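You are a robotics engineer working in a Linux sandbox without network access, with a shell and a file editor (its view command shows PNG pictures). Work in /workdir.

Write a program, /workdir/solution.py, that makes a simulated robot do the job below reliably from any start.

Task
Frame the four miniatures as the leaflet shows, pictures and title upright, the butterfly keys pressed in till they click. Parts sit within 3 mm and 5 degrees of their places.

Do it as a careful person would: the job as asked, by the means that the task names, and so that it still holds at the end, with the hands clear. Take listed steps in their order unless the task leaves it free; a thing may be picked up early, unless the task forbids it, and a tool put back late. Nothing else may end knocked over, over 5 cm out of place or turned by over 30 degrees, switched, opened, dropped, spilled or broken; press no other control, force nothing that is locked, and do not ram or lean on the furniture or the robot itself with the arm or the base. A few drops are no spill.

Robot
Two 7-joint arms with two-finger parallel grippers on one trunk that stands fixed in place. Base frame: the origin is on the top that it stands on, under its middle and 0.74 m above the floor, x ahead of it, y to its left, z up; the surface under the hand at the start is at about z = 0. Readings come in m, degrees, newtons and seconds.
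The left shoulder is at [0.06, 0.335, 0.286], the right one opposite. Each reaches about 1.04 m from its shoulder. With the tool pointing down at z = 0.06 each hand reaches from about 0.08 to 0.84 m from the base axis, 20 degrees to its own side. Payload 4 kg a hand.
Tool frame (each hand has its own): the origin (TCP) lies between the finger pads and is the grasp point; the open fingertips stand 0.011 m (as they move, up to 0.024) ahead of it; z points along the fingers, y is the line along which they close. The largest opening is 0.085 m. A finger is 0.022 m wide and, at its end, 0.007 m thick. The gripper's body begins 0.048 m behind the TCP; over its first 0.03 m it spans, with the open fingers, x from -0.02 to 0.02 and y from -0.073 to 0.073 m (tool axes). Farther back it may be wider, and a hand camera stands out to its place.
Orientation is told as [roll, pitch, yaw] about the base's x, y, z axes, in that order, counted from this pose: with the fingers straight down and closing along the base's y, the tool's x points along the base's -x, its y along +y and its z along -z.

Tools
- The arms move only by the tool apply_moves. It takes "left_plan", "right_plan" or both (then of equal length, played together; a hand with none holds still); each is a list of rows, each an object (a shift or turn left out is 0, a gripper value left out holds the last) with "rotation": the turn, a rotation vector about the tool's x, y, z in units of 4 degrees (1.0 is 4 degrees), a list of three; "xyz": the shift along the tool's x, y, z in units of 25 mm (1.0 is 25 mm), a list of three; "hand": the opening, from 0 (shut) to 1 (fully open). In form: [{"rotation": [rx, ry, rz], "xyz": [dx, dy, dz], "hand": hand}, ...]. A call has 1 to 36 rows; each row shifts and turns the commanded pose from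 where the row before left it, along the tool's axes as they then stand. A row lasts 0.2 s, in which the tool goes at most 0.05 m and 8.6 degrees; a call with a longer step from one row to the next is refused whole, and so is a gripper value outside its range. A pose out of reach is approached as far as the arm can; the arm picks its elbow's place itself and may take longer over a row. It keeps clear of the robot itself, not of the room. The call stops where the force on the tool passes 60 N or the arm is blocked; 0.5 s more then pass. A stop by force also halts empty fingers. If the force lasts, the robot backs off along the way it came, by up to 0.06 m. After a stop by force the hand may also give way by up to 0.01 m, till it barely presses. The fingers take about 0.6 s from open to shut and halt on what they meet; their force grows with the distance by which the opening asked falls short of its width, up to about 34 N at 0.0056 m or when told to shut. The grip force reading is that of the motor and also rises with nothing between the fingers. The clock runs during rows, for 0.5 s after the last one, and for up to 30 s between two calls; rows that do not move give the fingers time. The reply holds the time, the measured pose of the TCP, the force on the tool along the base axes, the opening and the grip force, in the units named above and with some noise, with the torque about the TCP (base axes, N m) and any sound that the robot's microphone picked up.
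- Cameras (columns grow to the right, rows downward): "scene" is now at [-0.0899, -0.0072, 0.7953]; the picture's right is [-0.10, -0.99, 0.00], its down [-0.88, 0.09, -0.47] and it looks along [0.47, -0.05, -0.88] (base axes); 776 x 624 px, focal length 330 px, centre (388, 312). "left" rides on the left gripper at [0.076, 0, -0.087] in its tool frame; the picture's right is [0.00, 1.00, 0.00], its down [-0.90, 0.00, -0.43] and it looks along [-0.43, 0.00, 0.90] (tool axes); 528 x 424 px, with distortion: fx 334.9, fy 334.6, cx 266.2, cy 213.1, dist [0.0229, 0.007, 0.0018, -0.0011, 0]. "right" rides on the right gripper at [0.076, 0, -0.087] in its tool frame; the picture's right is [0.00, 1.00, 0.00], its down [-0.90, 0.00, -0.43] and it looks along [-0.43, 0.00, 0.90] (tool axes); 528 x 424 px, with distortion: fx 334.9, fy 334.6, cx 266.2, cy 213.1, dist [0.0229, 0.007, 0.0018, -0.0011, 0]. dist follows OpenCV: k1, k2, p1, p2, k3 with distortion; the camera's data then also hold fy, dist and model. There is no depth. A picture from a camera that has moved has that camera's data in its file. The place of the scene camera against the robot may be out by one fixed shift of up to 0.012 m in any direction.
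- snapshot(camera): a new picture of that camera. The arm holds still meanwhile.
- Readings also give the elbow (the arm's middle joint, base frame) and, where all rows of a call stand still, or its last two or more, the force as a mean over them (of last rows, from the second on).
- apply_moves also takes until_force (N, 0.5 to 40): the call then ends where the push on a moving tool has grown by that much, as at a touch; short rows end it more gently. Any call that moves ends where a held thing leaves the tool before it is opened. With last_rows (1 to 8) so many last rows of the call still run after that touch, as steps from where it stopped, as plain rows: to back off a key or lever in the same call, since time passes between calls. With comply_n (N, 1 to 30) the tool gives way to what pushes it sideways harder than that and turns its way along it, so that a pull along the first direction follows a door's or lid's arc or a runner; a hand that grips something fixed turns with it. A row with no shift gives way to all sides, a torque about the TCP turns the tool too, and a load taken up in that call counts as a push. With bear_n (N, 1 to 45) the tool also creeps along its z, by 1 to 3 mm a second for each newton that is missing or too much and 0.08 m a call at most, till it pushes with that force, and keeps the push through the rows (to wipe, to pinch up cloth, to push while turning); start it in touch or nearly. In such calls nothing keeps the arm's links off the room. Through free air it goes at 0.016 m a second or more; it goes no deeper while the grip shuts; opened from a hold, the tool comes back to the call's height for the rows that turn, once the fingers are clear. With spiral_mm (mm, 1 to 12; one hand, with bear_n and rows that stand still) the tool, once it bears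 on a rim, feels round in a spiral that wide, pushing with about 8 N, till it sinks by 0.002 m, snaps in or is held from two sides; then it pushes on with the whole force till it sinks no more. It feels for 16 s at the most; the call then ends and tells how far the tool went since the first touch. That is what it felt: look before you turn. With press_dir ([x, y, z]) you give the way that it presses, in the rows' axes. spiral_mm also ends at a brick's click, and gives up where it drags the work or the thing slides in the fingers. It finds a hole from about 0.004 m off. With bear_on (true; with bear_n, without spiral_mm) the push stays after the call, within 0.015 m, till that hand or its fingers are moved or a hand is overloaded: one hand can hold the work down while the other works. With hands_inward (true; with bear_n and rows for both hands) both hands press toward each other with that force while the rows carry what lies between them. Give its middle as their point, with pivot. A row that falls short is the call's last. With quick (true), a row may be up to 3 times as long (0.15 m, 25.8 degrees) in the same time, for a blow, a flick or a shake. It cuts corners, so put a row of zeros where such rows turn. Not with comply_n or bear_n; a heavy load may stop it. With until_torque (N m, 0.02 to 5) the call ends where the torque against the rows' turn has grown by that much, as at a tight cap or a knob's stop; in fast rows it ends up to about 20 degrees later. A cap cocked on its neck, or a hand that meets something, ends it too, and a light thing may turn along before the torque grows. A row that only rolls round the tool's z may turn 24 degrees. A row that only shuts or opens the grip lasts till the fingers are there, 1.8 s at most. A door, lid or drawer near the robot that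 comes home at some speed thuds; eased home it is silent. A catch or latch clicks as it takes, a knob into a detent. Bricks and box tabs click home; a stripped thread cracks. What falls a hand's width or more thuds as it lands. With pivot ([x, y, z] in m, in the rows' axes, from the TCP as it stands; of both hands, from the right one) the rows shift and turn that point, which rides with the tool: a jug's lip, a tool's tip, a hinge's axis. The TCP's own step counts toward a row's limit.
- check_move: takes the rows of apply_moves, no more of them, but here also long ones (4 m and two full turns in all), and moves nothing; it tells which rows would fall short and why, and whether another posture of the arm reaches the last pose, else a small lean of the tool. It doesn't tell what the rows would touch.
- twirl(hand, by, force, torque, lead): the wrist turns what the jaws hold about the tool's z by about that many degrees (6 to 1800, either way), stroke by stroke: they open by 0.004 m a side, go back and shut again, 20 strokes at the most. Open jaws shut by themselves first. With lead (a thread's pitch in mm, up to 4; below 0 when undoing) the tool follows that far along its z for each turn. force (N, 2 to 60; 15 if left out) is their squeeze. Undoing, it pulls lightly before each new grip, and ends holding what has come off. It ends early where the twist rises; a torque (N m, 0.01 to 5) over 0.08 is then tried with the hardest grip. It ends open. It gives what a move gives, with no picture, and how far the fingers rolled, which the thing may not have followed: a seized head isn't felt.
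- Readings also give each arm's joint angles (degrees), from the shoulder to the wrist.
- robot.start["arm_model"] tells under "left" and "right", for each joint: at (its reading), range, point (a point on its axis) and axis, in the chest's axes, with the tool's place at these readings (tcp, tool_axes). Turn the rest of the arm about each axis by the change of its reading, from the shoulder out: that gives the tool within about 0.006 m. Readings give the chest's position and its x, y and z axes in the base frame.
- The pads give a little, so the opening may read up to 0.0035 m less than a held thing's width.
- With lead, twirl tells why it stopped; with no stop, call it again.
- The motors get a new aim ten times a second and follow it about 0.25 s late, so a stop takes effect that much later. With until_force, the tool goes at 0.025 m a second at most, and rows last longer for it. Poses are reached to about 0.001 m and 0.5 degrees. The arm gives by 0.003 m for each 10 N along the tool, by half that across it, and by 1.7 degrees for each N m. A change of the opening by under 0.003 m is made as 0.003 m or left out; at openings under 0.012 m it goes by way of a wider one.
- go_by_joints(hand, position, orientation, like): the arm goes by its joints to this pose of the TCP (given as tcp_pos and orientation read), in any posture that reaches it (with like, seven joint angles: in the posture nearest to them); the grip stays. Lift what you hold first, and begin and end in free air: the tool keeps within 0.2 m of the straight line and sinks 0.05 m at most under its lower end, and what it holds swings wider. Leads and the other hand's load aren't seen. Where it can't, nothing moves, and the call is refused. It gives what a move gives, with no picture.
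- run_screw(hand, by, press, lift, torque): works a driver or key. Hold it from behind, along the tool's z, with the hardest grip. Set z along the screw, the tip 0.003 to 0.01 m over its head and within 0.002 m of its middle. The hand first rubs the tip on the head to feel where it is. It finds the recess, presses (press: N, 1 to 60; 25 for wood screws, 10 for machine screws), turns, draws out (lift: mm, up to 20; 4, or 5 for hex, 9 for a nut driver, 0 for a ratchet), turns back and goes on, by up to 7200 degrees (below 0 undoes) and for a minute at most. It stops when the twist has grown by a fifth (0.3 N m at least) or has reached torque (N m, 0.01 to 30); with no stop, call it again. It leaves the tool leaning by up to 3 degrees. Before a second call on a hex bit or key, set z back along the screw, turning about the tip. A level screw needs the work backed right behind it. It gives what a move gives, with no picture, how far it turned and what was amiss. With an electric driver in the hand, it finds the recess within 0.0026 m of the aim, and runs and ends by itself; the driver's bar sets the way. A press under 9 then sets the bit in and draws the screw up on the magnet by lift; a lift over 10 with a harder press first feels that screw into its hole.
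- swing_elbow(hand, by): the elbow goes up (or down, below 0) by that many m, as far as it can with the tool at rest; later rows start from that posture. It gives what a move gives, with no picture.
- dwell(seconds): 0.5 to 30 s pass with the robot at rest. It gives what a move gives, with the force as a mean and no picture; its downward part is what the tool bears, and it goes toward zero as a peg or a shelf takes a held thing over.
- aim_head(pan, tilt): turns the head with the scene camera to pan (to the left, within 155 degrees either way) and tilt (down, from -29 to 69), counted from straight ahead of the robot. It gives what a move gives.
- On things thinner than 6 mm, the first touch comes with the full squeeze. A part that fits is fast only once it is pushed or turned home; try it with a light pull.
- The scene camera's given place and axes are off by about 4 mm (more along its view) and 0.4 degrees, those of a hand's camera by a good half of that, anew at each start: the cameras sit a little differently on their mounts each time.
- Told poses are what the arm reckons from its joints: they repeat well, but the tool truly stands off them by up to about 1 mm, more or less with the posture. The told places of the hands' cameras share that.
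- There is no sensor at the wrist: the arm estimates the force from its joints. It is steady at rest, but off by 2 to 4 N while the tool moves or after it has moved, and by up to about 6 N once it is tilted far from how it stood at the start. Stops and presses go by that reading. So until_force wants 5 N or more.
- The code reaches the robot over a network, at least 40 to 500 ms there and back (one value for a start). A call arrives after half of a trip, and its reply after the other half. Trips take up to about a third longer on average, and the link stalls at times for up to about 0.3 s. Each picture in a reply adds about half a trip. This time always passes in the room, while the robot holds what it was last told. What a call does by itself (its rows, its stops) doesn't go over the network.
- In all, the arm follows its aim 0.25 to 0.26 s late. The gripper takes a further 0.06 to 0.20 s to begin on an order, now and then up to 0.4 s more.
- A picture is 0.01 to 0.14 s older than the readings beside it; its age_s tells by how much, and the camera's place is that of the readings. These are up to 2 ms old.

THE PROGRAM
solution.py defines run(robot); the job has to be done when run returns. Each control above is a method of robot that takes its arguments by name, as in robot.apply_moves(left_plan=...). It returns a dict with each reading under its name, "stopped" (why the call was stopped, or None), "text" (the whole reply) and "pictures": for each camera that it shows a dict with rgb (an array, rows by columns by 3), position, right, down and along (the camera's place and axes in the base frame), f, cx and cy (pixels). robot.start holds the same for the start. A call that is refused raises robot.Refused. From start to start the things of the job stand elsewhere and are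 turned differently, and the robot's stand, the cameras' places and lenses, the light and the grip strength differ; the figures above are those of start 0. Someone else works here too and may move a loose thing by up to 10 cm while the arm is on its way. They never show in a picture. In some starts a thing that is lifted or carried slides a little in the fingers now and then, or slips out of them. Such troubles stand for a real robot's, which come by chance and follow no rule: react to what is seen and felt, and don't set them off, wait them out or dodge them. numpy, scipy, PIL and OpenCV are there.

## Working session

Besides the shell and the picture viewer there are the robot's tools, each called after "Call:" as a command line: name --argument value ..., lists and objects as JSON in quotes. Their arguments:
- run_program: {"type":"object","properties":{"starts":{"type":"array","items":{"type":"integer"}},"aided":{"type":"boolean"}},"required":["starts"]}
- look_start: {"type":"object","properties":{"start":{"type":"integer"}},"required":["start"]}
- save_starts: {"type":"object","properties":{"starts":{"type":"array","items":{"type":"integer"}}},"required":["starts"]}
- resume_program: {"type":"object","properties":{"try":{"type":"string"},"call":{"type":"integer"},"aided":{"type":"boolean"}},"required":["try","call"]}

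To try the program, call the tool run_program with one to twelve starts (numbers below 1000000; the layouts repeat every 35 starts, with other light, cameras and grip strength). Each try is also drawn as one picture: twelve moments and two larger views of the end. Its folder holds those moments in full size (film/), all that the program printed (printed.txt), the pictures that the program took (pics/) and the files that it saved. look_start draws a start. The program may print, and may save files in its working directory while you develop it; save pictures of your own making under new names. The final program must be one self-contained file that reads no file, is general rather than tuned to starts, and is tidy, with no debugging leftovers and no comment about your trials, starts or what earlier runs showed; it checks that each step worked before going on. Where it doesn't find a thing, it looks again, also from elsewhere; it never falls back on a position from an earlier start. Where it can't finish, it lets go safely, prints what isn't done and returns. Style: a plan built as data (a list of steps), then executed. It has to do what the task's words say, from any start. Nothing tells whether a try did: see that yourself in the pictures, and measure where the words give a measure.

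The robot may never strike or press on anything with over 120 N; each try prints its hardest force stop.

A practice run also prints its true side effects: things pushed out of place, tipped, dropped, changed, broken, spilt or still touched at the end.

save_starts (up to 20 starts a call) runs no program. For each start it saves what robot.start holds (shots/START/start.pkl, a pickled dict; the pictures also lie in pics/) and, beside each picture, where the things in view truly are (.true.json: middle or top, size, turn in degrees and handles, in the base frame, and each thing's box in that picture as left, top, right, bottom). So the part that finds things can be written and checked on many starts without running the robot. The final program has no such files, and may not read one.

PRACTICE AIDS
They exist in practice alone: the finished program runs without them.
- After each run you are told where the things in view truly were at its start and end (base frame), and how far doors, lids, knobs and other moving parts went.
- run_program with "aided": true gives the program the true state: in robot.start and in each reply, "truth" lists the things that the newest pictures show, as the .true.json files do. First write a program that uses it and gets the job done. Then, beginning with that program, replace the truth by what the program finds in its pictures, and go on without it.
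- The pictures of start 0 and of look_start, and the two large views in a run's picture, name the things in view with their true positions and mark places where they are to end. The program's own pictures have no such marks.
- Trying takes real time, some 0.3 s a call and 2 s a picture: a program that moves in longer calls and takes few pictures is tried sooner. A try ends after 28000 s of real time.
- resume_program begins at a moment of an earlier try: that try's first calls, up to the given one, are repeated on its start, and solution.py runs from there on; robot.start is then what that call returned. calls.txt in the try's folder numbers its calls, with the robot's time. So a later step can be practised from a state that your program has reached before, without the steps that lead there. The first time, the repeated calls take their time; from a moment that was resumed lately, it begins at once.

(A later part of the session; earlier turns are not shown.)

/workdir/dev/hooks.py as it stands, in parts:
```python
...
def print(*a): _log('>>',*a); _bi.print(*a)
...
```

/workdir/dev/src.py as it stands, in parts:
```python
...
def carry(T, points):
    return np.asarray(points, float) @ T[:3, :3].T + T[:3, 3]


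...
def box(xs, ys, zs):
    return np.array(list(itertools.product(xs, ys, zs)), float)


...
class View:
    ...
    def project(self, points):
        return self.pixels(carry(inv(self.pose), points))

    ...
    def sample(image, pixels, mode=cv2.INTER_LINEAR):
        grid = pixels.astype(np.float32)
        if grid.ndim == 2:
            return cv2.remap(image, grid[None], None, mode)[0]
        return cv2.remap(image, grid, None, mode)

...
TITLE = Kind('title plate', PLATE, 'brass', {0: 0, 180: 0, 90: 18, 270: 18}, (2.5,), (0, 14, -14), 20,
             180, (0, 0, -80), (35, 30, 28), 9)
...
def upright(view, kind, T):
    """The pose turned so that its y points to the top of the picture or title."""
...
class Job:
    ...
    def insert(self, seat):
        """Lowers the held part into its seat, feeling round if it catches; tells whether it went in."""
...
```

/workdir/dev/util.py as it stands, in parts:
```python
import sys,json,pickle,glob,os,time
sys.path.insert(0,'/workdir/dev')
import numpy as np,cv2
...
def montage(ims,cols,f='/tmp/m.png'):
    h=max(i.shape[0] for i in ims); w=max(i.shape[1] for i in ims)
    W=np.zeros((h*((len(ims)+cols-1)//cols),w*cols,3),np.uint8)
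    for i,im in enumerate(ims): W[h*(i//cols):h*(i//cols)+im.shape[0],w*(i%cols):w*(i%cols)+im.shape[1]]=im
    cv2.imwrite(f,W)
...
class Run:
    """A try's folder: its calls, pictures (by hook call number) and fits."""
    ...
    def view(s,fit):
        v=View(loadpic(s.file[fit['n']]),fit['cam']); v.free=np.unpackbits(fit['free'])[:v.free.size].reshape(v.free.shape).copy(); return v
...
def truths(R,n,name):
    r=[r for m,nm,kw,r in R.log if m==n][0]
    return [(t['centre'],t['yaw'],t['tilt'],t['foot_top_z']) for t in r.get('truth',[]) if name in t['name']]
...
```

Call:
run_program --starts '[1,3,4,6,9,10,11,12]' --aided true

```text
start 1: the program ran to its end; ended at 759 s after 406 calls; force stops 0; side effects: none; picture: runs/011_start1/film.png
truly, at the start (base frame, m): green miniature painting middle [0.361, 0.132, 0.006], turned -83.0 degrees; yellow miniature painting middle [0.288, -0.281, 0.006], turned 32.0 degrees; red miniature painting middle [0.521, -0.171, 0.006], turned 84.0 degrees; blue miniature painting middle [0.474, 0.191, 0.006], turned 142.0 degrees; pinned moulding middle [0.293, -0.457, 0.016], turned 4.0 degrees; moulding middle [0.305, 0.239, 0.011], turned 1.0 degrees; moulding middle [0.313, -0.383, 0.011], turned 3.0 degrees; moulding middle [0.454, 0.313, 0.011], turned 2.0 degrees; title plate middle [0.424, -0.291, 0.005], turned 120.0 degrees; butterfly key middle [0.449, 0.259, 0.007], turned 3.0 degrees; butterfly key middle [0.089, 0.036, 0.007], turned 45.0 degrees; butterfly key middle [0.288, 0.148, 0.007], turned 137.0 degrees; butterfly key middle [0.528, 0.066, 0.007], turned -156.0 degrees; leaflet middle [0.669, -0.07, 0.133], turned -90.0 degrees; frame back middle [0.345, -0.07, 0.015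], turned -90.0 degrees; shut pencil case middle [0.365, 0.485, 0.017], turned -82.0 degrees
truly, at the end (base frame, m): green miniature painting middle [0.381, -0.035, 0.021], turned -90.0 degrees; yellow miniature painting middle [0.381, -0.107, 0.021], turned -90.0 degrees; red miniature painting middle [0.309, -0.035, 0.021], turned -90.0 degrees; blue miniature painting middle [0.309, -0.107, 0.021], turned -90.0 degrees; pinned moulding middle [0.248, -0.07, 0.031], turned -90.0 degrees; moulding middle [0.345, -0.167, 0.026], turned 0.0 degrees; moulding middle [0.441, -0.071, 0.026], turned 90.0 degrees; moulding middle [0.345, 0.025, 0.026], turned 180.0 degrees; title plate middle [0.248, -0.07, 0.042], turned 90.0 degrees; butterfly key middle [0.249, 0.026, 0.034], turned 0.0 degrees; butterfly key middle [0.249, -0.166, 0.034], turned 90.0 degrees; butterfly key middle [0.441, -0.167, 0.034], turned 179.0 degrees; sketchbook middle [0.355, -0.625, 0.009], turned -95.0 degrees; shut pencil case middle [0.365, 0.485, 0.017], turned -82.0 degrees
fit the blue miniature: the blue miniature slipped out of the fingers
fit the top left key: the butterfly key slipped out of the fingers
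fit the title plate: the title plate does not go in
fit the title plate: the title plate slipped out of the fingers
solution.py:924: RuntimeWarning: invalid value encountered in scalar divide
  return (view.brightness(T, gap, np.arange(-2, 2.1, 0.5), PLATE.height).mean()
The miniatures are framed.
calls 406 sim 759.3 real 897

start 3: the program ran to its end; ended at 591 s after 278 calls; force stops 0; side effects: none; picture: runs/011_start3/film.png
truly, at the start (base frame, m): green miniature painting middle [0.51, 0.181, 0.006], turned 91.0 degrees; yellow miniature painting middle [0.239, -0.057, 0.006], turned -90.0 degrees; red miniature painting middle [0.468, -0.046, 0.006], turned 1.0 degrees; blue miniature painting middle [0.434, 0.356, 0.006], turned -151.0 degrees; pinned moulding middle [0.243, -0.275, 0.016], turned 3.0 degrees; moulding middle [0.208, 0.458, 0.011], turned 41.0 degrees; moulding middle [0.402, -0.182, 0.011], turned 6.0 degrees; moulding middle [0.516, 0.343, 0.011], turned -95.0 degrees; title plate middle [0.611, -0.21, 0.005], turned 1.0 degrees; butterfly key middle [0.1, 0.215, 0.007], turned 139.0 degrees; butterfly key middle [0.095, 0.132, 0.007], turned -159.0 degrees; butterfly key middle [0.354, 0.479, 0.007], turned 39.0 degrees; butterfly key middle [0.438, 0.537, 0.007], turned 157.0 degrees; frame back middle [0.345, 0.13, 0.015], turned -90.0 degrees; leaflet middle [0.67, 0.161, 0.133], turned -90.0 degrees; shut pencil case middle [0.365, 0.685, 0.017], turned -82.0 degrees
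truly, at the end (base frame, m): green miniature painting middle [0.381, 0.164, 0.021], turned -90.0 degrees; yellow miniature painting middle [0.381, 0.093, 0.021], turned -90.0 degrees; red miniature painting middle [0.309, 0.165, 0.021], turned -90.0 degrees; blue miniature painting middle [0.309, 0.093, 0.021], turned -90.0 degrees; pinned moulding middle [0.249, 0.13, 0.031], turned -90.0 degrees; moulding middle [0.441, 0.129, 0.026], turned 90.0 degrees; moulding middle [0.344, 0.033, 0.026], turned 0.0 degrees; moulding middle [0.345, 0.225, 0.026], turned 180.0 degrees; title plate middle [0.249, 0.13, 0.042], turned -91.0 degrees; butterfly key middle [0.248, 0.034, 0.034], turned 90.0 degrees; shut pencil case middle [0.365, 0.685, 0.017], turned -82.0 degrees; sketchbook middle [0.355, -0.765, 0.009], turned -85.0 degrees
fit the left moulding: the moulding slipped out of the fingers
solution.py:924: RuntimeWarning: invalid value encountered in scalar divide
  return (view.brightness(T, gap, np.arange(-2, 2.1, 0.5), PLATE.height).mean()
The miniatures are framed.
calls 278 sim 590.9 real 732

start 4: the program ran to its end; ended at 523 s after 278 calls; force stops 0; side effects: none; picture: runs/011_start4/film.png
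truly, at the start (base frame, m): green miniature painting middle [0.356, 0.108, 0.006], turned -82.0 degrees; yellow miniature painting middle [0.352, -0.426, 0.006], turned 49.0 degrees; red miniature painting middle [0.514, -0.095, 0.006], turned 120.0 degrees; blue miniature painting middle [0.518, 0.042, 0.006], turned 74.0 degrees; pinned moulding middle [0.57, -0.42, 0.016], turned -120.0 degrees; moulding middle [0.279, 0.222, 0.011], turned 4.0 degrees; moulding middle [0.331, -0.338, 0.011], turned 6.0 degrees; moulding middle [0.34, 0.309, 0.011], turned -5.0 degrees; title plate middle [0.168, -0.231, 0.005], turned 144.0 degrees; butterfly key middle [0.205, 0.079, 0.007], turned 89.0 degrees; butterfly key middle [0.44, 0.162, 0.007], turned 162.0 degrees; butterfly key middle [0.549, 0.225, 0.007], turned -152.0 degrees; butterfly key middle [0.452, 0.383, 0.007], turned -32.0 degrees; frame back middle [0.345, -0.07, 0.015], turned -90.0 degrees; leaflet middle [0.669, -0.07, 0.133], turned -90.0 degrees; shut pencil case middle [0.365, 0.485, 0.017], turned -82.0 degrees
truly, at the end (base frame, m): green miniature painting middle [0.381, -0.034, 0.021], turned -90.0 degrees; yellow miniature painting middle [0.381, -0.106, 0.021], turned -90.0 degrees; red miniature painting middle [0.309, -0.035, 0.021], turned -90.0 degrees; blue miniature painting middle [0.309, -0.107, 0.021], turned -90.0 degrees; pinned moulding middle [0.248, -0.071, 0.031], turned -90.0 degrees; moulding middle [0.345, -0.167, 0.026], turned 0.0 degrees; moulding middle [0.441, -0.07, 0.026], turned 90.0 degrees; moulding middle [0.344, 0.025, 0.026], turned -180.0 degrees; title plate middle [0.248, -0.071, 0.042], turned -90.0 degrees; butterfly key middle [0.441, -0.167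, 0.034], turned 1.0 degrees; butterfly key middle [0.249, -0.167, 0.034], turned 90.0 degrees; butterfly key middle [0.248, 0.025, 0.034], turned -180.0 degrees; butterfly key middle [0.44, 0.026, 0.034], turned -90.0 degrees; sketchbook middle [0.355, -0.625, 0.009], turned -95.0 degrees; shut pencil case middle [0.365, 0.485, 0.017], turned -82.0 degrees
fit the green miniature: the green miniature is no longer where it was
fit the title plate: the title plate slipped out of the fingers
solution.py:924: RuntimeWarning: invalid value encountered in scalar divide
  return (view.brightness(T, gap, np.arange(-2, 2.1, 0.5), PLATE.height).mean()
The miniatures are framed.
calls 278 sim 523.0 real 632

start 6: the program ran to its end; ended at 530 s after 270 calls; force stops 0; side effects: none; picture: runs/011_start6/film.png
truly, at the start (base frame, m): green miniature painting middle [0.399, 0.173, 0.006], turned -104.0 degrees; yellow miniature painting middle [0.212, -0.305, 0.006], turned -50.0 degrees; red miniature painting middle [0.444, -0.281, 0.006], turned -125.0 degrees; blue miniature painting middle [0.509, 0.117, 0.006], turned -153.0 degrees; pinned moulding middle [0.266, -0.475, 0.016], turned -7.0 degrees; moulding middle [0.365, 0.251, 0.011], turned 1.0 degrees; moulding middle [0.353, -0.399, 0.011], turned -3.0 degrees; moulding middle [0.238, 0.173, 0.011], turned -1.0 degrees; title plate middle [0.614, -0.375, 0.005], turned 144.0 degrees; butterfly key middle [0.159, 0.076, 0.007], turned 49.0 degrees; butterfly key middle [0.198, 0.021, 0.007], turned 12.0 degrees; butterfly key middle [0.149, -0.04, 0.007], turned 69.0 degrees; butterfly key middle [0.096, 0.175, 0.007], turned -167.0 degrees; leaflet middle [0.665, -0.082, 0.133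], turned -90.0 degrees; frame back middle [0.345, -0.07, 0.015], turned -90.0 degrees; shut pencil case middle [0.365, 0.485, 0.017], turned -82.0 degrees
truly, at the end (base frame, m): green miniature painting middle [0.382, -0.034, 0.021], turned -90.0 degrees; yellow miniature painting middle [0.382, -0.107, 0.021], turned -90.0 degrees; red miniature painting middle [0.309, -0.034, 0.021], turned -90.0 degrees; blue miniature painting middle [0.309, -0.107, 0.021], turned -90.0 degrees; pinned moulding middle [0.249, -0.071, 0.031], turned -90.0 degrees; moulding middle [0.441, -0.071, 0.026], turned 90.0 degrees; moulding middle [0.345, 0.025, 0.026], turned -180.0 degrees; moulding middle [0.345, -0.167, 0.026], turned 0.0 degrees; title plate middle [0.249, -0.071, 0.042], turned -90.0 degrees; butterfly key middle [0.441, -0.167, 0.034], turned -1.0 degrees; butterfly key middle [0.249, 0.025, 0.034], turned 0.0 degrees; butterfly key middle [0.249, -0.167, 0.034], turned 90.0 degrees; butterfly key middle [0.442, 0.025, 0.034], turned 90.0 degrees; sketchbook middle [0.355, -0.625, 0.009], turned -95.0 degrees; shut pencil case middle [0.365, 0.485, 0.017], turned -82.0 degrees
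solution.py:924: RuntimeWarning: invalid value encountered in scalar divide
  return (view.brightness(T, gap, np.arange(-2, 2.1, 0.5), PLATE.height).mean()
The miniatures are framed.
calls 270 sim 529.5 real 632

start 9: the program ran to its end; ended at 529 s after 267 calls; force stops 0; side effects: none; picture: runs/011_start9/film.png
truly, at the start (base frame, m): green miniature painting middle [0.567, 0.258, 0.006], turned -37.0 degrees; yellow miniature painting middle [0.388, -0.245, 0.006], turned 91.0 degrees; red miniature painting middle [0.276, -0.254, 0.006], turned 60.0 degrees; blue miniature painting middle [0.418, 0.344, 0.006], turned 104.0 degrees; pinned moulding middle [0.296, -0.458, 0.016], turned -174.0 degrees; moulding middle [0.124, 0.152, 0.011], turned 174.0 degrees; moulding middle [0.268, -0.369, 0.011], turned 2.0 degrees; moulding middle [0.306, 0.246, 0.011], turned 10.0 degrees; title plate middle [0.468, -0.405, 0.005], turned 66.0 degrees; butterfly key middle [0.287, 0.104, 0.007], turned -69.0 degrees; butterfly key middle [0.496, -0.101, 0.007], turned 12.0 degrees; butterfly key middle [0.169, -0.013, 0.007], turned -38.0 degrees; butterfly key middle [0.143, 0.253, 0.007], turned -136.0 degrees; shut pencil case middle [0.365, 0.485, 0.017], turned -82.0 degrees; brush tin middle [0.688, 0.517, 0.101], turned -90.0 degrees; leaflet middle [0.65, -0.067, 0.133], turned -96.0 degrees
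truly, at the end (base frame, m): green miniature painting middle [0.381, -0.034, 0.021], turned -90.0 degrees; yellow miniature painting middle [0.381, -0.106, 0.021], turned -91.0 degrees; red miniature painting middle [0.308, -0.034, 0.021], turned -90.0 degrees; blue miniature painting middle [0.309, -0.106, 0.021], turned -90.0 degrees; pinned moulding middle [0.249, -0.07, 0.031], turned -90.0 degrees; moulding middle [0.345, 0.026, 0.026], turned -180.0 degrees; moulding middle [0.441, -0.07, 0.026], turned 90.0 degrees; moulding middle [0.344, -0.166, 0.026], turned 0.0 degrees; title plate middle [0.248, -0.071, 0.042], turned -90.0 degrees; butterfly key middle [0.441, 0.026, 0.034], turned -90.0 degrees; butterfly key middle [0.44, -0.166, 0.034], turned 1.0 degrees; butterfly key middle [0.249, 0.026, 0.034], turned 0.0 degrees; butterfly key middle [0.248, -0.166, 0.034], turned -90.0 degrees; sketchbook middle [0.355, -0.625, 0.009], turned -95.0 degrees; shut pencil case middle [0.365, 0.485, 0.017], turned -82.0 degrees
solution.py:924: RuntimeWarning: invalid value encountered in scalar divide
  return (view.brightness(T, gap, np.arange(-2, 2.1, 0.5), PLATE.height).mean()
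The miniatures are framed.
calls 267 sim 529.2 real 618

start 10: the program ran to its end; ended at 605 s after 275 calls; force stops 0; side effects: none; picture: runs/011_start10/film.png
truly, at the start (base frame, m): green miniature painting middle [0.514, -0.031, 0.006], turned 33.0 degrees; yellow miniature painting middle [0.256, -0.254, 0.006], turned 12.0 degrees; red miniature painting middle [0.553, -0.411, 0.006], turned 77.0 degrees; blue miniature painting middle [0.464, 0.12, 0.006], turned -172.0 degrees; pinned moulding middle [0.242, -0.456, 0.016], turned -172.0 degrees; moulding middle [0.223, 0.17, 0.011], turned -9.0 degrees; moulding middle [0.335, -0.39, 0.011], turned 0.0 degrees; moulding middle [0.34, 0.293, 0.011], turned -1.0 degrees; title plate middle [0.455, -0.274, 0.005], turned -85.0 degrees; butterfly key middle [0.427, 0.24, 0.007], turned -95.0 degrees; butterfly key middle [0.386, 0.091, 0.007], turned -127.0 degrees; butterfly key middle [0.284, 0.369, 0.007], turned 155.0 degrees; butterfly key middle [0.159, 0.25, 0.007], turned 143.0 degrees; frame back middle [0.345, -0.07, 0.015], turned -90.0 degrees; leaflet middle [0.668, -0.07, 0.133], turned -91.0 degrees
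truly, at the end (base frame, m): green miniature painting middle [0.38, -0.034, 0.021], turned -90.0 degrees; yellow miniature painting middle [0.38, -0.106, 0.021], turned -90.0 degrees; red miniature painting middle [0.308, -0.034, 0.021], turned -90.0 degrees; blue miniature painting middle [0.309, -0.105, 0.021], turned -90.0 degrees; pinned moulding middle [0.248, -0.07, 0.031], turned -90.0 degrees; moulding middle [0.344, -0.166, 0.026], turned 0.0 degrees; moulding middle [0.44, -0.07, 0.026], turned 90.0 degrees; moulding middle [0.344, 0.026, 0.026], turned -180.0 degrees; title plate middle [0.248, -0.07, 0.042], turned -89.0 degrees; butterfly key middle [0.248, 0.026, 0.034], turned 0.0 degrees; butterfly key middle [0.44, -0.165, 0.034], turned -179.0 degrees; butterfly key middle [0.248, -0.166, 0.034], turned -90.0 degrees; butterfly key middle [0.44, 0.026, 0.034], turned 90.0 degrees; sketchbook middle [0.355, -0.625, 0.009], turned -95.0 degrees; shut pencil case middle [0.365, 0.485, 0.017], turned -82.0 degrees
solution.py:924: RuntimeWarning: invalid value encountered in scalar divide
  return (view.brightness(T, gap, np.arange(-2, 2.1, 0.5), PLATE.height).mean()
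The miniatures are framed.
calls 275 sim 604.5 real 725

start 11: the program ran to its end; ended at 4559 s after 1293 calls; force stops 0; side effects: none; picture: runs/011_start11/film.png
truly, at the start (base frame, m): green miniature painting middle [0.194, -0.092, 0.006], turned 174.0 degrees; yellow miniature painting middle [0.501, -0.469, 0.006], turned 79.0 degrees; red miniature painting middle [0.408, -0.569, 0.006], turned 149.0 degrees; blue miniature painting middle [0.479, -0.031, 0.006], turned -161.0 degrees; pinned moulding middle [0.191, -0.674, 0.016], turned -176.0 degrees; moulding middle [0.223, 0.037, 0.011], turned 177.0 degrees; moulding middle [0.21, -0.45, 0.011], turned -180.0 degrees; moulding middle [0.132, 0.147, 0.011], turned 25.0 degrees; title plate middle [0.466, -0.682, 0.005], turned 165.0 degrees; butterfly key middle [0.317, -0.114, 0.007], turned -16.0 degrees; butterfly key middle [0.404, 0.082, 0.007], turned 57.0 degrees; butterfly key middle [0.162, -0.018, 0.007], turned 5.0 degrees; butterfly key middle [0.359, -0.049, 0.007], turned 166.0 degrees; leaflet middle [0.657, -0.243, 0.133], turned -89.0 degrees; sketchbook middle [0.355, -0.825, 0.009], turned -95.0 degrees; masking tape roll middle [0.675, -0.84, 0.012], turned -90.0 degrees
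truly, at the end (base frame, m): green miniature painting middle [0.38, -0.235, 0.021], turned -90.0 degrees; yellow miniature painting middle [0.38, -0.307, 0.021], turned -90.0 degrees; red miniature painting middle [0.308, -0.234, 0.021], turned -90.0 degrees; blue miniature painting middle [0.309, -0.307, 0.021], turned -90.0 degrees; pinned moulding middle [0.191, -0.674, 0.016], turned -176.0 degrees; moulding middle [0.223, 0.037, 0.011], turned 177.0 degrees; moulding middle [0.21, -0.45, 0.011], turned -180.0 degrees; moulding middle [0.132, 0.147, 0.011], turned 25.0 degrees; title plate middle [0.466, -0.682, 0.005], turned 165.0 degrees; butterfly key middle [0.317, -0.114, 0.007], turned -16.0 degrees; butterfly key middle [0.404, 0.082, 0.007], turned 57.0 degrees; butterfly key middle [0.162, -0.018, 0.007], turned 5.0 degrees; butterfly key middle [0.359, -0.049, 0.007], turned 166.0 degrees; sketchbook middle [0.355, -0.825, 0.009], turned -95.0 degrees
fit the blue miniature: the blue miniature is no longer where it was
fit the pinned moulding: no moulding could be made out from near
fit the pinned moulding: no moulding could be made out from near
fit the pinned moulding: no moulding could be made out from near
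fit the pinned moulding: no moulding could be made out from near
fit the pinned moulding: no moulding could be made out from near
fit the pinned moulding: no moulding could be made out from near
fit the pinned moulding: no moulding could be made out from near
fit the pinned moulding: no moulding could be made out from near
Not done: fit the pinned moulding; fit the right moulding; fit the top moulding; fit the left moulding; fit the top right key; press the top right key; fit the top left key; press the top left key; fit the bottom left key; press the bottom left key; fit the bottom right key; press the bottom right key; fit the title plate; look over the frame
calls 1293 sim 4558.9 real 4579

start 12: the program ran to its end; ended at 568 s after 285 calls; force stops 0; side effects: none; picture: runs/011_start12/film.png
truly, at the start (base frame, m): green miniature painting middle [0.072, 0.233, 0.006], turned 66.0 degrees; yellow miniature painting middle [0.202, -0.107, 0.006], turned 163.0 degrees; red miniature painting middle [0.575, -0.145, 0.006], turned -178.0 degrees; blue miniature painting middle [0.31, 0.294, 0.006], turned -6.0 degrees; pinned moulding middle [0.236, -0.274, 0.016], turned 4.0 degrees; moulding middle [0.333, 0.384, 0.011], turned 176.0 degrees; moulding middle [0.349, -0.213, 0.011], turned 2.0 degrees; moulding middle [0.439, 0.476, 0.011], turned 1.0 degrees; title plate middle [0.41, -0.118, 0.005], turned 119.0 degrees; butterfly key middle [0.536, 0.362, 0.007], turned 35.0 degrees; butterfly key middle [0.241, 0.471, 0.007], turned -21.0 degrees; butterfly key middle [0.372, 0.54, 0.007], turned 139.0 degrees; butterfly key middle [0.232, 0.283, 0.007], turned -54.0 degrees; frame back middle [0.345, 0.13, 0.015], turned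 -90.0 degrees; shut pencil case middle [0.365, 0.685, 0.017], turned -82.0 degrees; leaflet middle [0.669, 0.13, 0.133], turned -90.0 degrees
truly, at the end (base frame, m): green miniature painting middle [0.382, 0.166, 0.021], turned -90.0 degrees; yellow miniature painting middle [0.381, 0.094, 0.021], turned -90.0 degrees; red miniature painting middle [0.309, 0.166, 0.021], turned -90.0 degrees; blue miniature painting middle [0.309, 0.094, 0.021], turned -90.0 degrees; pinned moulding middle [0.249, 0.13, 0.031], turned -90.0 degrees; moulding middle [0.345, 0.226, 0.026], turned 180.0 degrees; moulding middle [0.441, 0.13, 0.026], turned 90.0 degrees; moulding middle [0.345, 0.034, 0.026], turned 0.0 degrees; title plate middle [0.249, 0.13, 0.042], turned -90.0 degrees; butterfly key middle [0.441, 0.034, 0.034], turned -1.0 degrees; butterfly key middle [0.25, 0.034, 0.034], turned -91.0 degrees; butterfly key middle [0.441, 0.226, 0.034], turned 90.0 degrees; butterfly key middle [0.249, 0.226, 0.034], turned 0.0 degrees; shut pencil case middle [0.365, 0.685, 0.017], turned -82.0 degrees; sketchbook middle [0.355, -0.765, 0.009], turned -85.0 degrees
fit the yellow miniature: the yellow miniature is no longer where it was
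The miniatures are framed.
calls 285 sim 568.4 real 651
```

```bash
cd /workdir; grep -n ">>" runs/011_start1/log.txt; grep -n "PLATE" runs/011_start1/log.txt | cut -c1-200 | head -80
```

```text
120:>> fit the blue miniature: the blue miniature slipped out of the fingers
333:>> fit the top left key: the butterfly key slipped out of the fingers
675:>> fit the title plate: the title plate does not go in
678:>> fit the title plate: the title plate slipped out of the fingers
797:>> The miniatures are framed.
32:     fit survey PLATE [422.0, -290.89, 0.0, 0.0, 0.0, 120.0] d [0.0, 0.0, 0.0, 0.0, 0.0, 0.0] sup 0.00 seen 0.00
157:     fit inspect PLATE [423.22, -292.38, 0.0, 0.0, -0.0, 119.89] d [-1.9, -0.31, 0.0, 0.0, -0.0, -0.11] sup 0.98 seen 0.11
655:     fit spot PLATE [423.4, -291.27, -0.01, 0.0, 0.0, 119.97] d [-0.53, -0.16, -0.01, 0.0, 0.0, -0.03] sup 0.84 seen 1.00
658:     fit <genexpr> PLATE [423.07, -291.04, -0.01, -0.0, 0.0, 119.76] d [0.36, 0.17, -0.01, -0.0, 0.0, -0.21] sup 0.73 seen 1.00
685:     fit sits PLATE [252.71, -72.44, 37.28, -0.01, -0.0, -89.91] d [1.56, 4.27, -0.03, -0.0, 0.0, 0.09] sup 0.27 seen 1.00
686:     fit spot PLATE [191.03, -125.76, -0.0, -0.0, -0.0, 75.1] d [-0.43, -0.49, -0.0, -0.0, -0.0, 3.1] sup 0.83 seen 1.00
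687:     fit resting PLATE [221.25, -45.24, -8.61, 13.36, -2.4, 90.19] d [2.91, 1.55, -8.61, 13.36, -2.4, 2.19] sup 0.75 seen 1.00
688:     fit resting PLATE [219.77, -43.45, 0.33, 19.12, -0.66, 90.01] d [2.16, 3.49, 8.28, 5.75, 1.65, -0.57] sup 0.70 seen 1.00
689:     fit resting PLATE [224.09, 6.64, -18.97, -0.42, 0.05, 90.05] d [8.88, -1.08, -18.97, -0.42, 0.05, 2.05] sup 0.86 seen 1.00
690:     fit resting PLATE [219.86, 3.66, 0.46, 18.35, 0.86, 90.01] d [-3.0, 4.09, 19.46, 18.76, 0.8, -0.04] sup 0.76 seen 0.96
691:     fit resting PLATE [222.99, -46.2, -16.94, 5.68, -1.62, 90.13] d [7.0, -0.05, -28.94, 5.68, -1.62, 2.13] sup 0.75 seen 1.00
692:     fit resting PLATE [219.8, -44.65, 0.21, 18.87, -0.76, 90.01] d [2.05, 4.87, 16.7, 13.19, 0.84, -0.2] sup 0.69 seen 1.00
693:     fit resting PLATE [220.94, 10.48, -5.85, 14.09, 1.25, 89.94] d [8.61, 2.06, -17.85, 14.09, 1.25, 1.94] sup 0.84 seen 0.94
694:     fit resting PLATE [219.84, 10.22, 0.54, 18.39, 0.59, 90.03] d [-0.41, 2.61, 5.93, 4.29, -0.62, 0.24] sup 0.76 seen 0.89
695:     fit resting PLATE [221.41, -27.94, -9.24, 12.51, 3.53, 89.5] d [11.25, 0.68, -35.24, 12.51, 3.53, 1.5] sup 0.83 seen 1.00
696:     fit resting PLATE [219.78, -30.3, 0.36, 19.01, -0.6, 89.99] d [-2.97, 3.61, 8.87, 6.45, -3.93, 1.38] sup 0.69 seen 1.00
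697:     fit resting PLATE [222.19, -138.96, 40.11, -2.06, -6.16, 90.51] d [6.22, 0.73, 14.11, -2.06, -6.16, 2.51] sup 0.82 seen 0.96
698:     fit resting PLATE [222.16, -138.17, 40.55, -1.97, -4.24, 90.39] d [0.84, 0.01, 0.35, 0.08, 1.92, -0.05] sup 0.49 seen 0.98
699:     fit resting PLATE [221.95, -39.9, 43.69, -2.16, 0.03, 90.05] d [-0.66, -1.27, 6.69, -2.16, 0.03, 2.05] sup 0.80 seen 1.00
700:     fit resting PLATE [222.58, -41.95, 43.64, -6.35, 0.41, 89.98] d [-2.05, -0.63, -0.07, -4.19, 0.39, -0.05] sup 0.51 seen 1.00
701:     fit resting PLATE [221.91, -136.5, 41.82, -1.14, -0.37, 90.02] d [1.71, -0.15, 4.82, -1.14, -0.37, 2.02] sup 0.92 seen 0.97
702:     fit resting PLATE [221.82, -136.52, 42.04, -0.7, -0.96, 90.09] d [-0.01, 0.08, 0.22, 0.44, -0.59, 0.06] sup 0.53 seen 0.98
709:     fit spot PLATE [191.05, -126.29, -0.0, 0.0, 0.0, 75.31] d [-0.5, -0.18, -0.0, 0.0, 0.0, 3.31] sup 0.69 seen 1.00
712:     fit <genexpr> PLATE [191.06, -126.03, -0.01, 0.0, -0.0, 75.27] d [0.26, 0.06, -0.01, 0.0, -0.0, -0.04] sup 0.68 seen 1.00
732:     fit sits PLATE [247.89, -71.16, 36.8, 0.01, -0.0, -90.1] d [-0.22, -0.13, -0.82, -0.0, -0.0, 0.1] sup 0.93 seen 1.00
782:     fit sits PLATE [248.58, -70.96, 37.33, -0.05, -0.04, -90.22] d [0.0, 0.0, 0.0, 0.0, 0.0, 0.0] sup 0.00 seen 0.00
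784:     fit sits PLATE [250.75, -71.08, 37.54, -0.02, -0.03, -89.53] d [-0.16, 1.86, -0.05, 0.01, -0.01, 0.63] sup 0.97 seen 0.04
786:     fit sits PLATE [247.77, -71.08, 37.08, 0.05, -0.0, -90.17] d [-0.23, -0.25, -0.38, 0.05, -0.0, 0.1] sup 0.96 seen 1.00
788:     fit sits PLATE [248.14, -70.97, 37.14, 0.04, -0.02, -90.12] d [-0.23, -0.25, -0.41, 0.04, -0.02, 0.07] sup 0.93 seen 1.00
794:     fit sits PLATE [248.01, -71.1, 36.84, 0.02, -0.01, -90.04] d [-0.13, 0.03, -0.56, 0.01, -0.01, 0.25] sup 0.93 seen 1.00
```

View /workdir/runs/011_start1/film.png

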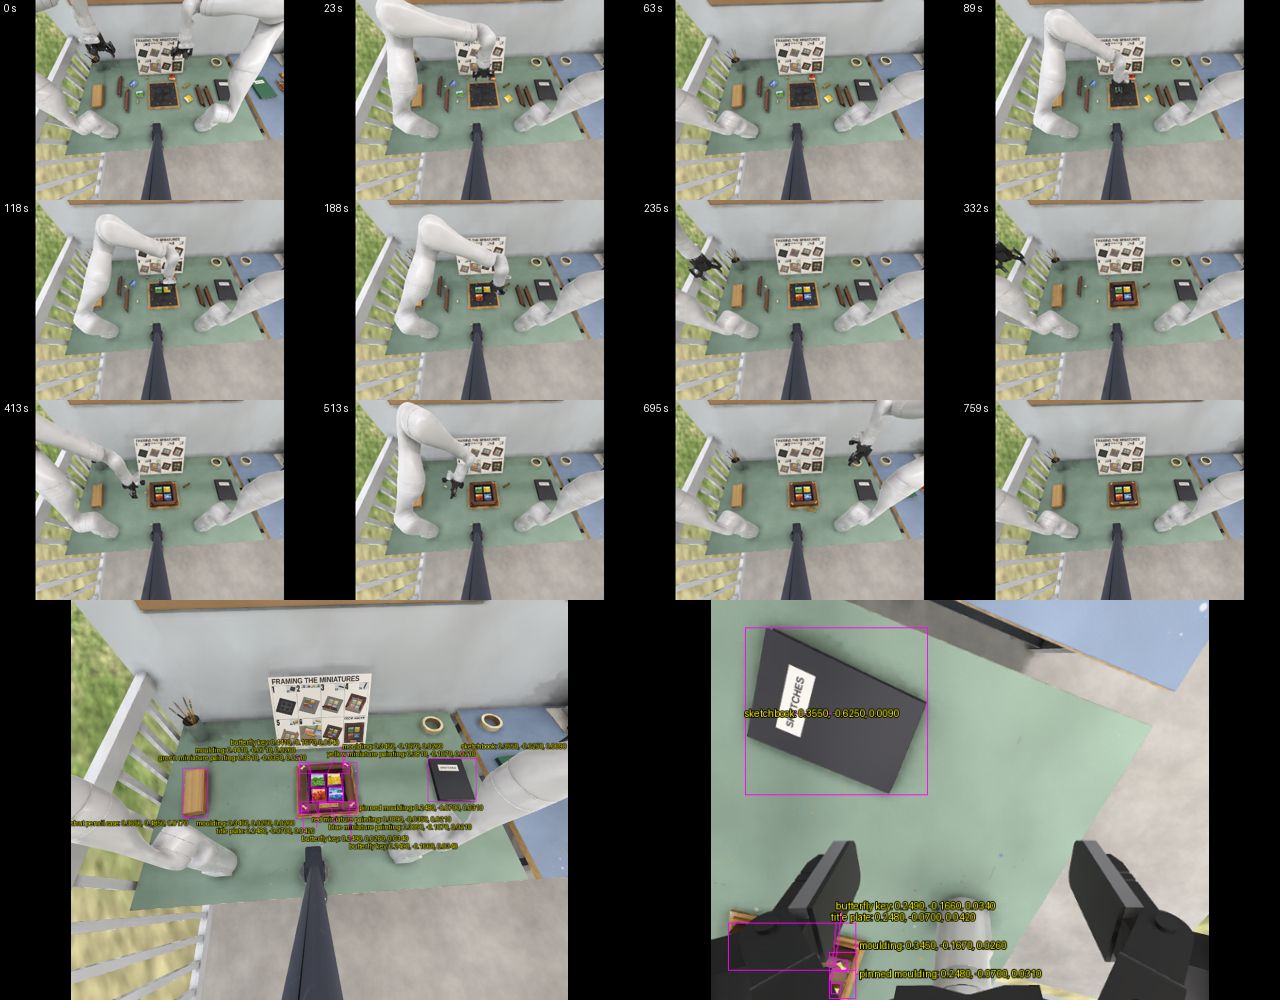

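```bash
cd /workdir; sed -n '650,740p' runs/011_start1/log.txt | grep -v "fit resting" | sed -e 's/ \[[-0-9]*, [-0-9]*, [-0-9]*, [-0-9]*, [-0-9]*, [-0-9]*, [-0-9]*\]//' -e 's/, /,/g' | cut -c1-190
cat > /tmp/pl.py <<'E'
import sys; sys.path.insert(0,'/workdir/dev')
from util import *
R=Run('011_start1')
ims=[]
for f in R.fits:
    if f['shape']=='PLATE' and f['support']>0.65 and f['seen']>0.9 and f['who'] in('spot','<genexpr>','sits'):
        v=R.view(f); T=f['pose']
        xs,ys=np.arange(-42,42,0.2),np.arange(12,-12,-0.2)
        grid=box(xs,ys,[9]).reshape(len(xs),len(ys),3).swapaxes(0,1)
        im=v.sample(v.image,v.project(carry(T,grid)),cv2.INTER_CUBIC)[...,::-1].clip(0,255).astype(np.uint8).copy()
        up=upright(v,TITLE,T)
        cv2.putText(im,'%d %s %s'%(f['n'],f['who'],'same' if np.allclose(up,T) else 'flip'),(2,12),0,0.45,(255,255,255),1)
        print(f['n'],truths(R,f['n'],'plate'))
        ims.append(im)
montage(ims,3)
E
python3 /tmp/pl.py
```

```text
343 go_by l  t 647.2 [539.9,353.7,235.5] [-3.4,-4.0,147.9] F [0.8,-1.0,0.3] w 0.0 20.5  
344 go_by l  t 649.4 [413.4,593.5,363.4] [-2.3,-1.4,-160.5] F [-0.2,1.0,-0.6] w 0.0 20.4  
345 go_by l  t 651.7 [193.3,696.8,370.4] [0.2,0.1,-110.1] F [1.4,0.4,0.2] w 0.0 20.7  
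346 go_by r  t 657.2 [422.2,-290.6,106.0] [0.4,0.1,119.9] F [0.3,-1.2,0.4] w 85.2 0.1  
347 snapshot right
     fit spot PLATE [423.4,-291.27,-0.01,0.0,0.0,119.97] d [-0.53,-0.16,-0.01,0.0,0.0,-0.03] sup 0.84 seen 1.00
348 apply r  t 659.3 [423.4,-291.2,49.1] [-0.1,-0.1,119.8] F [-0.4,0.8,1.8] w 31.2 0.1  
349 snapshot right
     fit <genexpr> PLATE [423.07,-291.04,-0.01,-0.0,0.0,119.76] d [0.36,0.17,-0.01,-0.0,0.0,-0.21] sup 0.73 seen 1.00
350 apply r {'until_force': 8.0} t 661.8 [423.2,-291.2,26.3] [0.0,-0.2,119.8] F [-0.4,-0.5,1.0] w 31.2 0.1  
351 apply r  t 663.1 [423.2,-291.1,26.2] [-0.1,-0.1,119.8] F [-0.4,-0.3,1.0] w 18.0 25.9  
352 apply r  t 664.7 [422.8,-291.0,86.4] [-0.1,-0.2,119.8] F [0.1,-0.7,0.5] w 18.0 25.9  
353 go_by r  t 670.8 [278.7,-105.0,91.0] [0.1,-0.2,-90.0] F [-0.9,-0.3,0.0] w 18.0 25.5  
354 snapshot right
     fit held_pose group [278.07,-101.24,64.73,0.1,-0.02,-90.03] d [-3.92,-0.67,-0.05,0.0,0.08,-0.03] sup 0.87 seen 0.57
     fit measure group [248.29,-70.94,36.59,0.03,-0.01,-90.07] d [0.78,-0.49,-0.41,0.02,-0.01,-0.01] sup 0.86 seen 0.47
355 apply r  t 672.0 [248.6,-74.9,90.9] [0.2,-0.2,-90.1] F [-0.3,-0.1,1.3] w 18.0 26.4  
356 apply r {'until_force': 8.0} t 674.1 [248.8,-74.6,76.0] [0.1,-0.2,-90.1] F [-0.8,-1.4,2.3] w 18.0 25.7 stopped in row 8 (right hand): touch 
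357 apply r  t 675.1 [248.9,-74.7,86.2] [0.1,-0.2,-90.1] F [-0.5,-0.2,-0.1] w 18.0 25.7  
358 go_by r  t 676.3 [278.4,-105.0,91.5] [0.1,-0.2,-90.1] F [-0.7,0.1,0.3] w 18.0 25.9  
359 snapshot right
     fit held_pose group [277.93,-101.29,65.17,0.1,0.02,-90.36] d [0.05,0.15,-0.06,-0.0,0.03,-0.24] sup 0.86 seen 0.56
     fit measure group [248.7,-71.07,36.62,0.02,-0.01,-90.11] d [0.91,-0.09,-0.38,0.02,-0.01,-0.06] sup 0.86 seen 0.44
360 apply r  t 677.4 [249.4,-74.9,91.3] [0.2,-0.2,-90.1] F [0.1,0.4,0.3] w 18.0 25.9  
361 apply r {'until_force': 8.0} t 679.6 [249.0,-74.7,76.1] [0.1,-0.2,-90.1] F [-0.4,-0.5,1.1] w 18.0 25.1 stopped in row 8 (right hand): touch 
>> fit the title plate: the title plate does not go in
362 apply r  t 680.6 [248.7,-74.2,86.0] [0.1,-0.2,-90.1] F [0.9,-0.2,1.2] w 18.0 25.5  
363 go_by r  t 683.0 [217.7,-80.5,84.4] [-1.1,0.6,-46.0] F [0.1,-0.6,1.0] w 0.0 19.0 stopped (right hand): the held thing left the tool; the commanded pose is now the measured one 
>> fit the title plate: the title plate slipped out of the fingers
364 apply r  t 684.8 [217.8,-80.5,84.5] [-1.1,0.6,-46.0] F [0.0,-0.7,0.9] w 85.2 0.2  
365 go_by r  t 687.8 [246.8,-107.4,137.4] [-0.1,9.9,-45.0] F [-0.2,0.0,1.2] w 85.2 0.1  
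366 snapshot right
367 apply r  t 688.8 [282.6,-72.0,137.4] [-0.3,9.9,-45.1] F [0.3,-0.2,1.2] w 85.2 0.0  
368 snapshot right
     fit sits group [344.44,-70.89,14.81,-0.0,-0.01,-90.01] d [0.65,-0.35,-0.19,-0.0,-0.01,0.05] sup 0.82 seen 0.59
     fit sits PLATE [252.71,-72.44,37.28,-0.01,-0.0,-89.91] d [1.56,4.27,-0.03,-0.0,0.0,0.09] sup 0.27 seen 1.00
     fit spot PLATE [191.03,-125.76,-0.0,-0.0,-0.0,75.1] d [-0.43,-0.49,-0.0,-0.0,-0.0,3.1] sup 0.83 seen 1.00
369 go_by r  t 694.8 [436.0,-427.8,262.2] [-2.1,-1.9,-149.1] F [-0.8,0.7,1.0] w 85.2 0.0  
370 go_by r  t 697.8 [192.6,-696.7,370.3] [-0.2,0.1,110.0] F [-0.6,-0.7,1.9] w 85.2 0.2  
371 apply l  t 699.8 [193.4,696.5,369.9] [0.1,0.0,-110.2] F [1.3,0.6,0.1] w 84.9 0.0  
372 go_by l  t 704.5 [525.7,302.2,244.4] [-9.5,-0.7,-106.4] F [-0.6,0.5,-0.2] w 84.9 0.0  
373 go_by l  t 709.1 [181.4,-159.6,103.4] [0.0,20.0,-104.8] F [1.3,-0.3,1.6] w 84.9 0.0  
374 snapshot left
     fit spot PLATE [191.05,-126.29,-0.0,0.0,0.0,75.31] d [-0.5,-0.18,-0.0,0.0,0.0,3.31] sup 0.69 seen 1.00
375 apply l  t 711.2 [188.6,-133.9,52.0] [0.0,19.9,-104.8] F [1.1,0.1,0.1] w 31.5 0.0  
376 snapshot left
     fit <genexpr> PLATE [191.06,-126.03,-0.01,0.0,-0.0,75.27] d [0.26,0.06,-0.01,0.0,-0.0,-0.04] sup 0.68 seen 1.00
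377 apply l {'until_force': 8.0} t 713.6 [188.7,-134.1,28.7] [0.0,19.9,-104.8] F [1.3,-1.2,1.2] w 31.2 0.0  
378 apply l  t 714.8 [188.7,-134.1,28.8] [0.0,19.9,-104.8] F [1.3,-1.1,1.7] w 18.0 25.9  
379 apply l  t 716.4 [188.6,-134.1,89.8] [0.0,19.8,-104.8] F [0.9,-0.1,-0.3] w 18.0 26.0  
380 go_by l  t 718.8 [246.4,-46.9,103.3] [-17.6,14.1,-142.8] F [1.1,-0.4,-0.1] w 18.0 25.5  
381 go_by l  t 720.9 [290.5,-5.3,99.7] [-15.3,1.2,178.3] F [2.2,-0.8,0.4] w 18.0 25.9  
382 go_by l  t 722.9 [300.5,1.9,110.4] [-9.3,-1.8,156.8] F [0.3,0.4,1.2] w 18.0 25.5  
383 go_by l  t 724.5 [310.5,-6.2,104.7] [-2.6,2.3,135.2] F [1.5,1.1,0.4] w 18.0 26.2  
384 go_by l  t 727.1 [278.5,-27.1,93.7] [-0.1,19.8,90.0] F [0.1,0.8,0.6] w 18.0 25.8  
385 snapshot left
     fit held_pose group [278.36,-36.03,64.87,-0.09,-0.11,89.93] d [-0.57,0.19,0.0,-0.0,-0.01,-0.1] sup 0.78 seen 0.61
     fit measure group [248.1,-71.19,36.74,0.02,0.0,-90.16] d [0.63,-0.37,-0.26,0.02,0.0,0.05] sup 0.89 seen 0.51
386 apply l  t 728.2 [248.5,-62.3,93.7] [-0.2,19.7,90.0] F [-0.3,0.6,0.6] w 18.0 26.0  
387 apply l {'until_force': 8.0} t 731.3 [247.9,-62.4,66.7] [-0.1,19.8,90.0] F [-1.0,1.1,-0.1] w 18.0 25.7 stopped in row 12 (left hand): touch 
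388 apply l {'until_force': 15} t 732.7 [248.0,-62.7,66.4] [-0.1,19.8,90.0] F [0.7,1.5,0.4] w 18.0 25.6 stopped in row 4 (left hand): touch 
389 apply l  t 733.8 [247.9,-62.7,66.4] [-0.1,19.8,90.0] F [0.4,1.5,-0.1] w 22.8 0.0  
390 apply l  t 735.0 [248.4,-62.2,101.5] [-0.2,19.8,90.0] F [-0.4,0.7,-0.7] w 22.8 0.1  
391 apply l  t 736.4 [247.8,-35.7,140.7] [0.1,19.9,89.9] F [1.0,0.9,-0.8] w 85.2 0.0  
392 snapshot left
     fit sits group [344.02,-71.73,15.13,0.01,0.0,-90.21] d [0.84,-0.45,0.13,0.01,0.0,-0.01] sup 0.88 seen 0.51
     fit sits PLATE [247.89,-71.16,36.8,0.01,-0.0,-90.1] d [-0.22,-0.13,-0.82,-0.0,-0.0,0.1] sup 0.93 seen 1.00
393 go_by l  t 739.1 [338.8,-30.6,217.1] [-0.3,10.0,135.0] F [1.5,1.1,-0.3] w 85.2 0.0  
394 snapshot left
395 apply l  t 740.1 [303.2,-65.7,217.5] [-0.5,10.0,135.0] F [-0.1,0.6,0.2] w 85.2 0.0  
396 snapshot left
     fit sits group [344.02,-71.76,14.96,0.0,-0.0,-90.27] d [0.87,-0.45,-0.04,0.0,-0.0,-0.07] sup 0.89 seen 0.87
     fit sits MINIATURE [380.14,-36.33,16.13,0.0,0.04,-89.9] d [0.4,-0.05,0.67,-0.0,0.04,0.37] sup 0.93 seen 1.00
     fit sits group [344.02,-71.76,14.96,0.0,-0.0,-90.27] d [0.87,-0.45,-0.04,0.0,-0.0,-0.07] sup 0.89 seen 0.87
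     fit sits MINIATURE [380.15,-107.58,16.18,-0.0,-0.04,-90.24] d [-0.35,0.29,0.71,-0.0,-0.04,0.03] sup 0.97 seen 1.00
347 [([0.424, -0.291, 0.005], 120.0, 0, [0.0, 0.009])]
349 [([0.424, -0.291, 0.005], 120.0, 0, [0.0, 0.009])]
368 [([0.191, -0.126, 0.005], -105.0, 180, [0.0, 0.009])]
374 [([0.191, -0.126, 0.005], -105.0, 180, [0.0, 0.009])]
376 [([0.191, -0.126, 0.005], -105.0, 180, [0.0, 0.009])]
392 [([0.248, -0.07, 0.042], 90.0, 180, [0.037, 0.046])]
394 [([0.248, -0.07, 0.042], 90.0, 180, [0.037, 0.046])]
396 [([0.248, -0.07, 0.042], 90.0, 180, [0.037, 0.046])]
402 [([0.248, -0.07, 0.042], 90.0, 180, [0.037, 0.046])]
```

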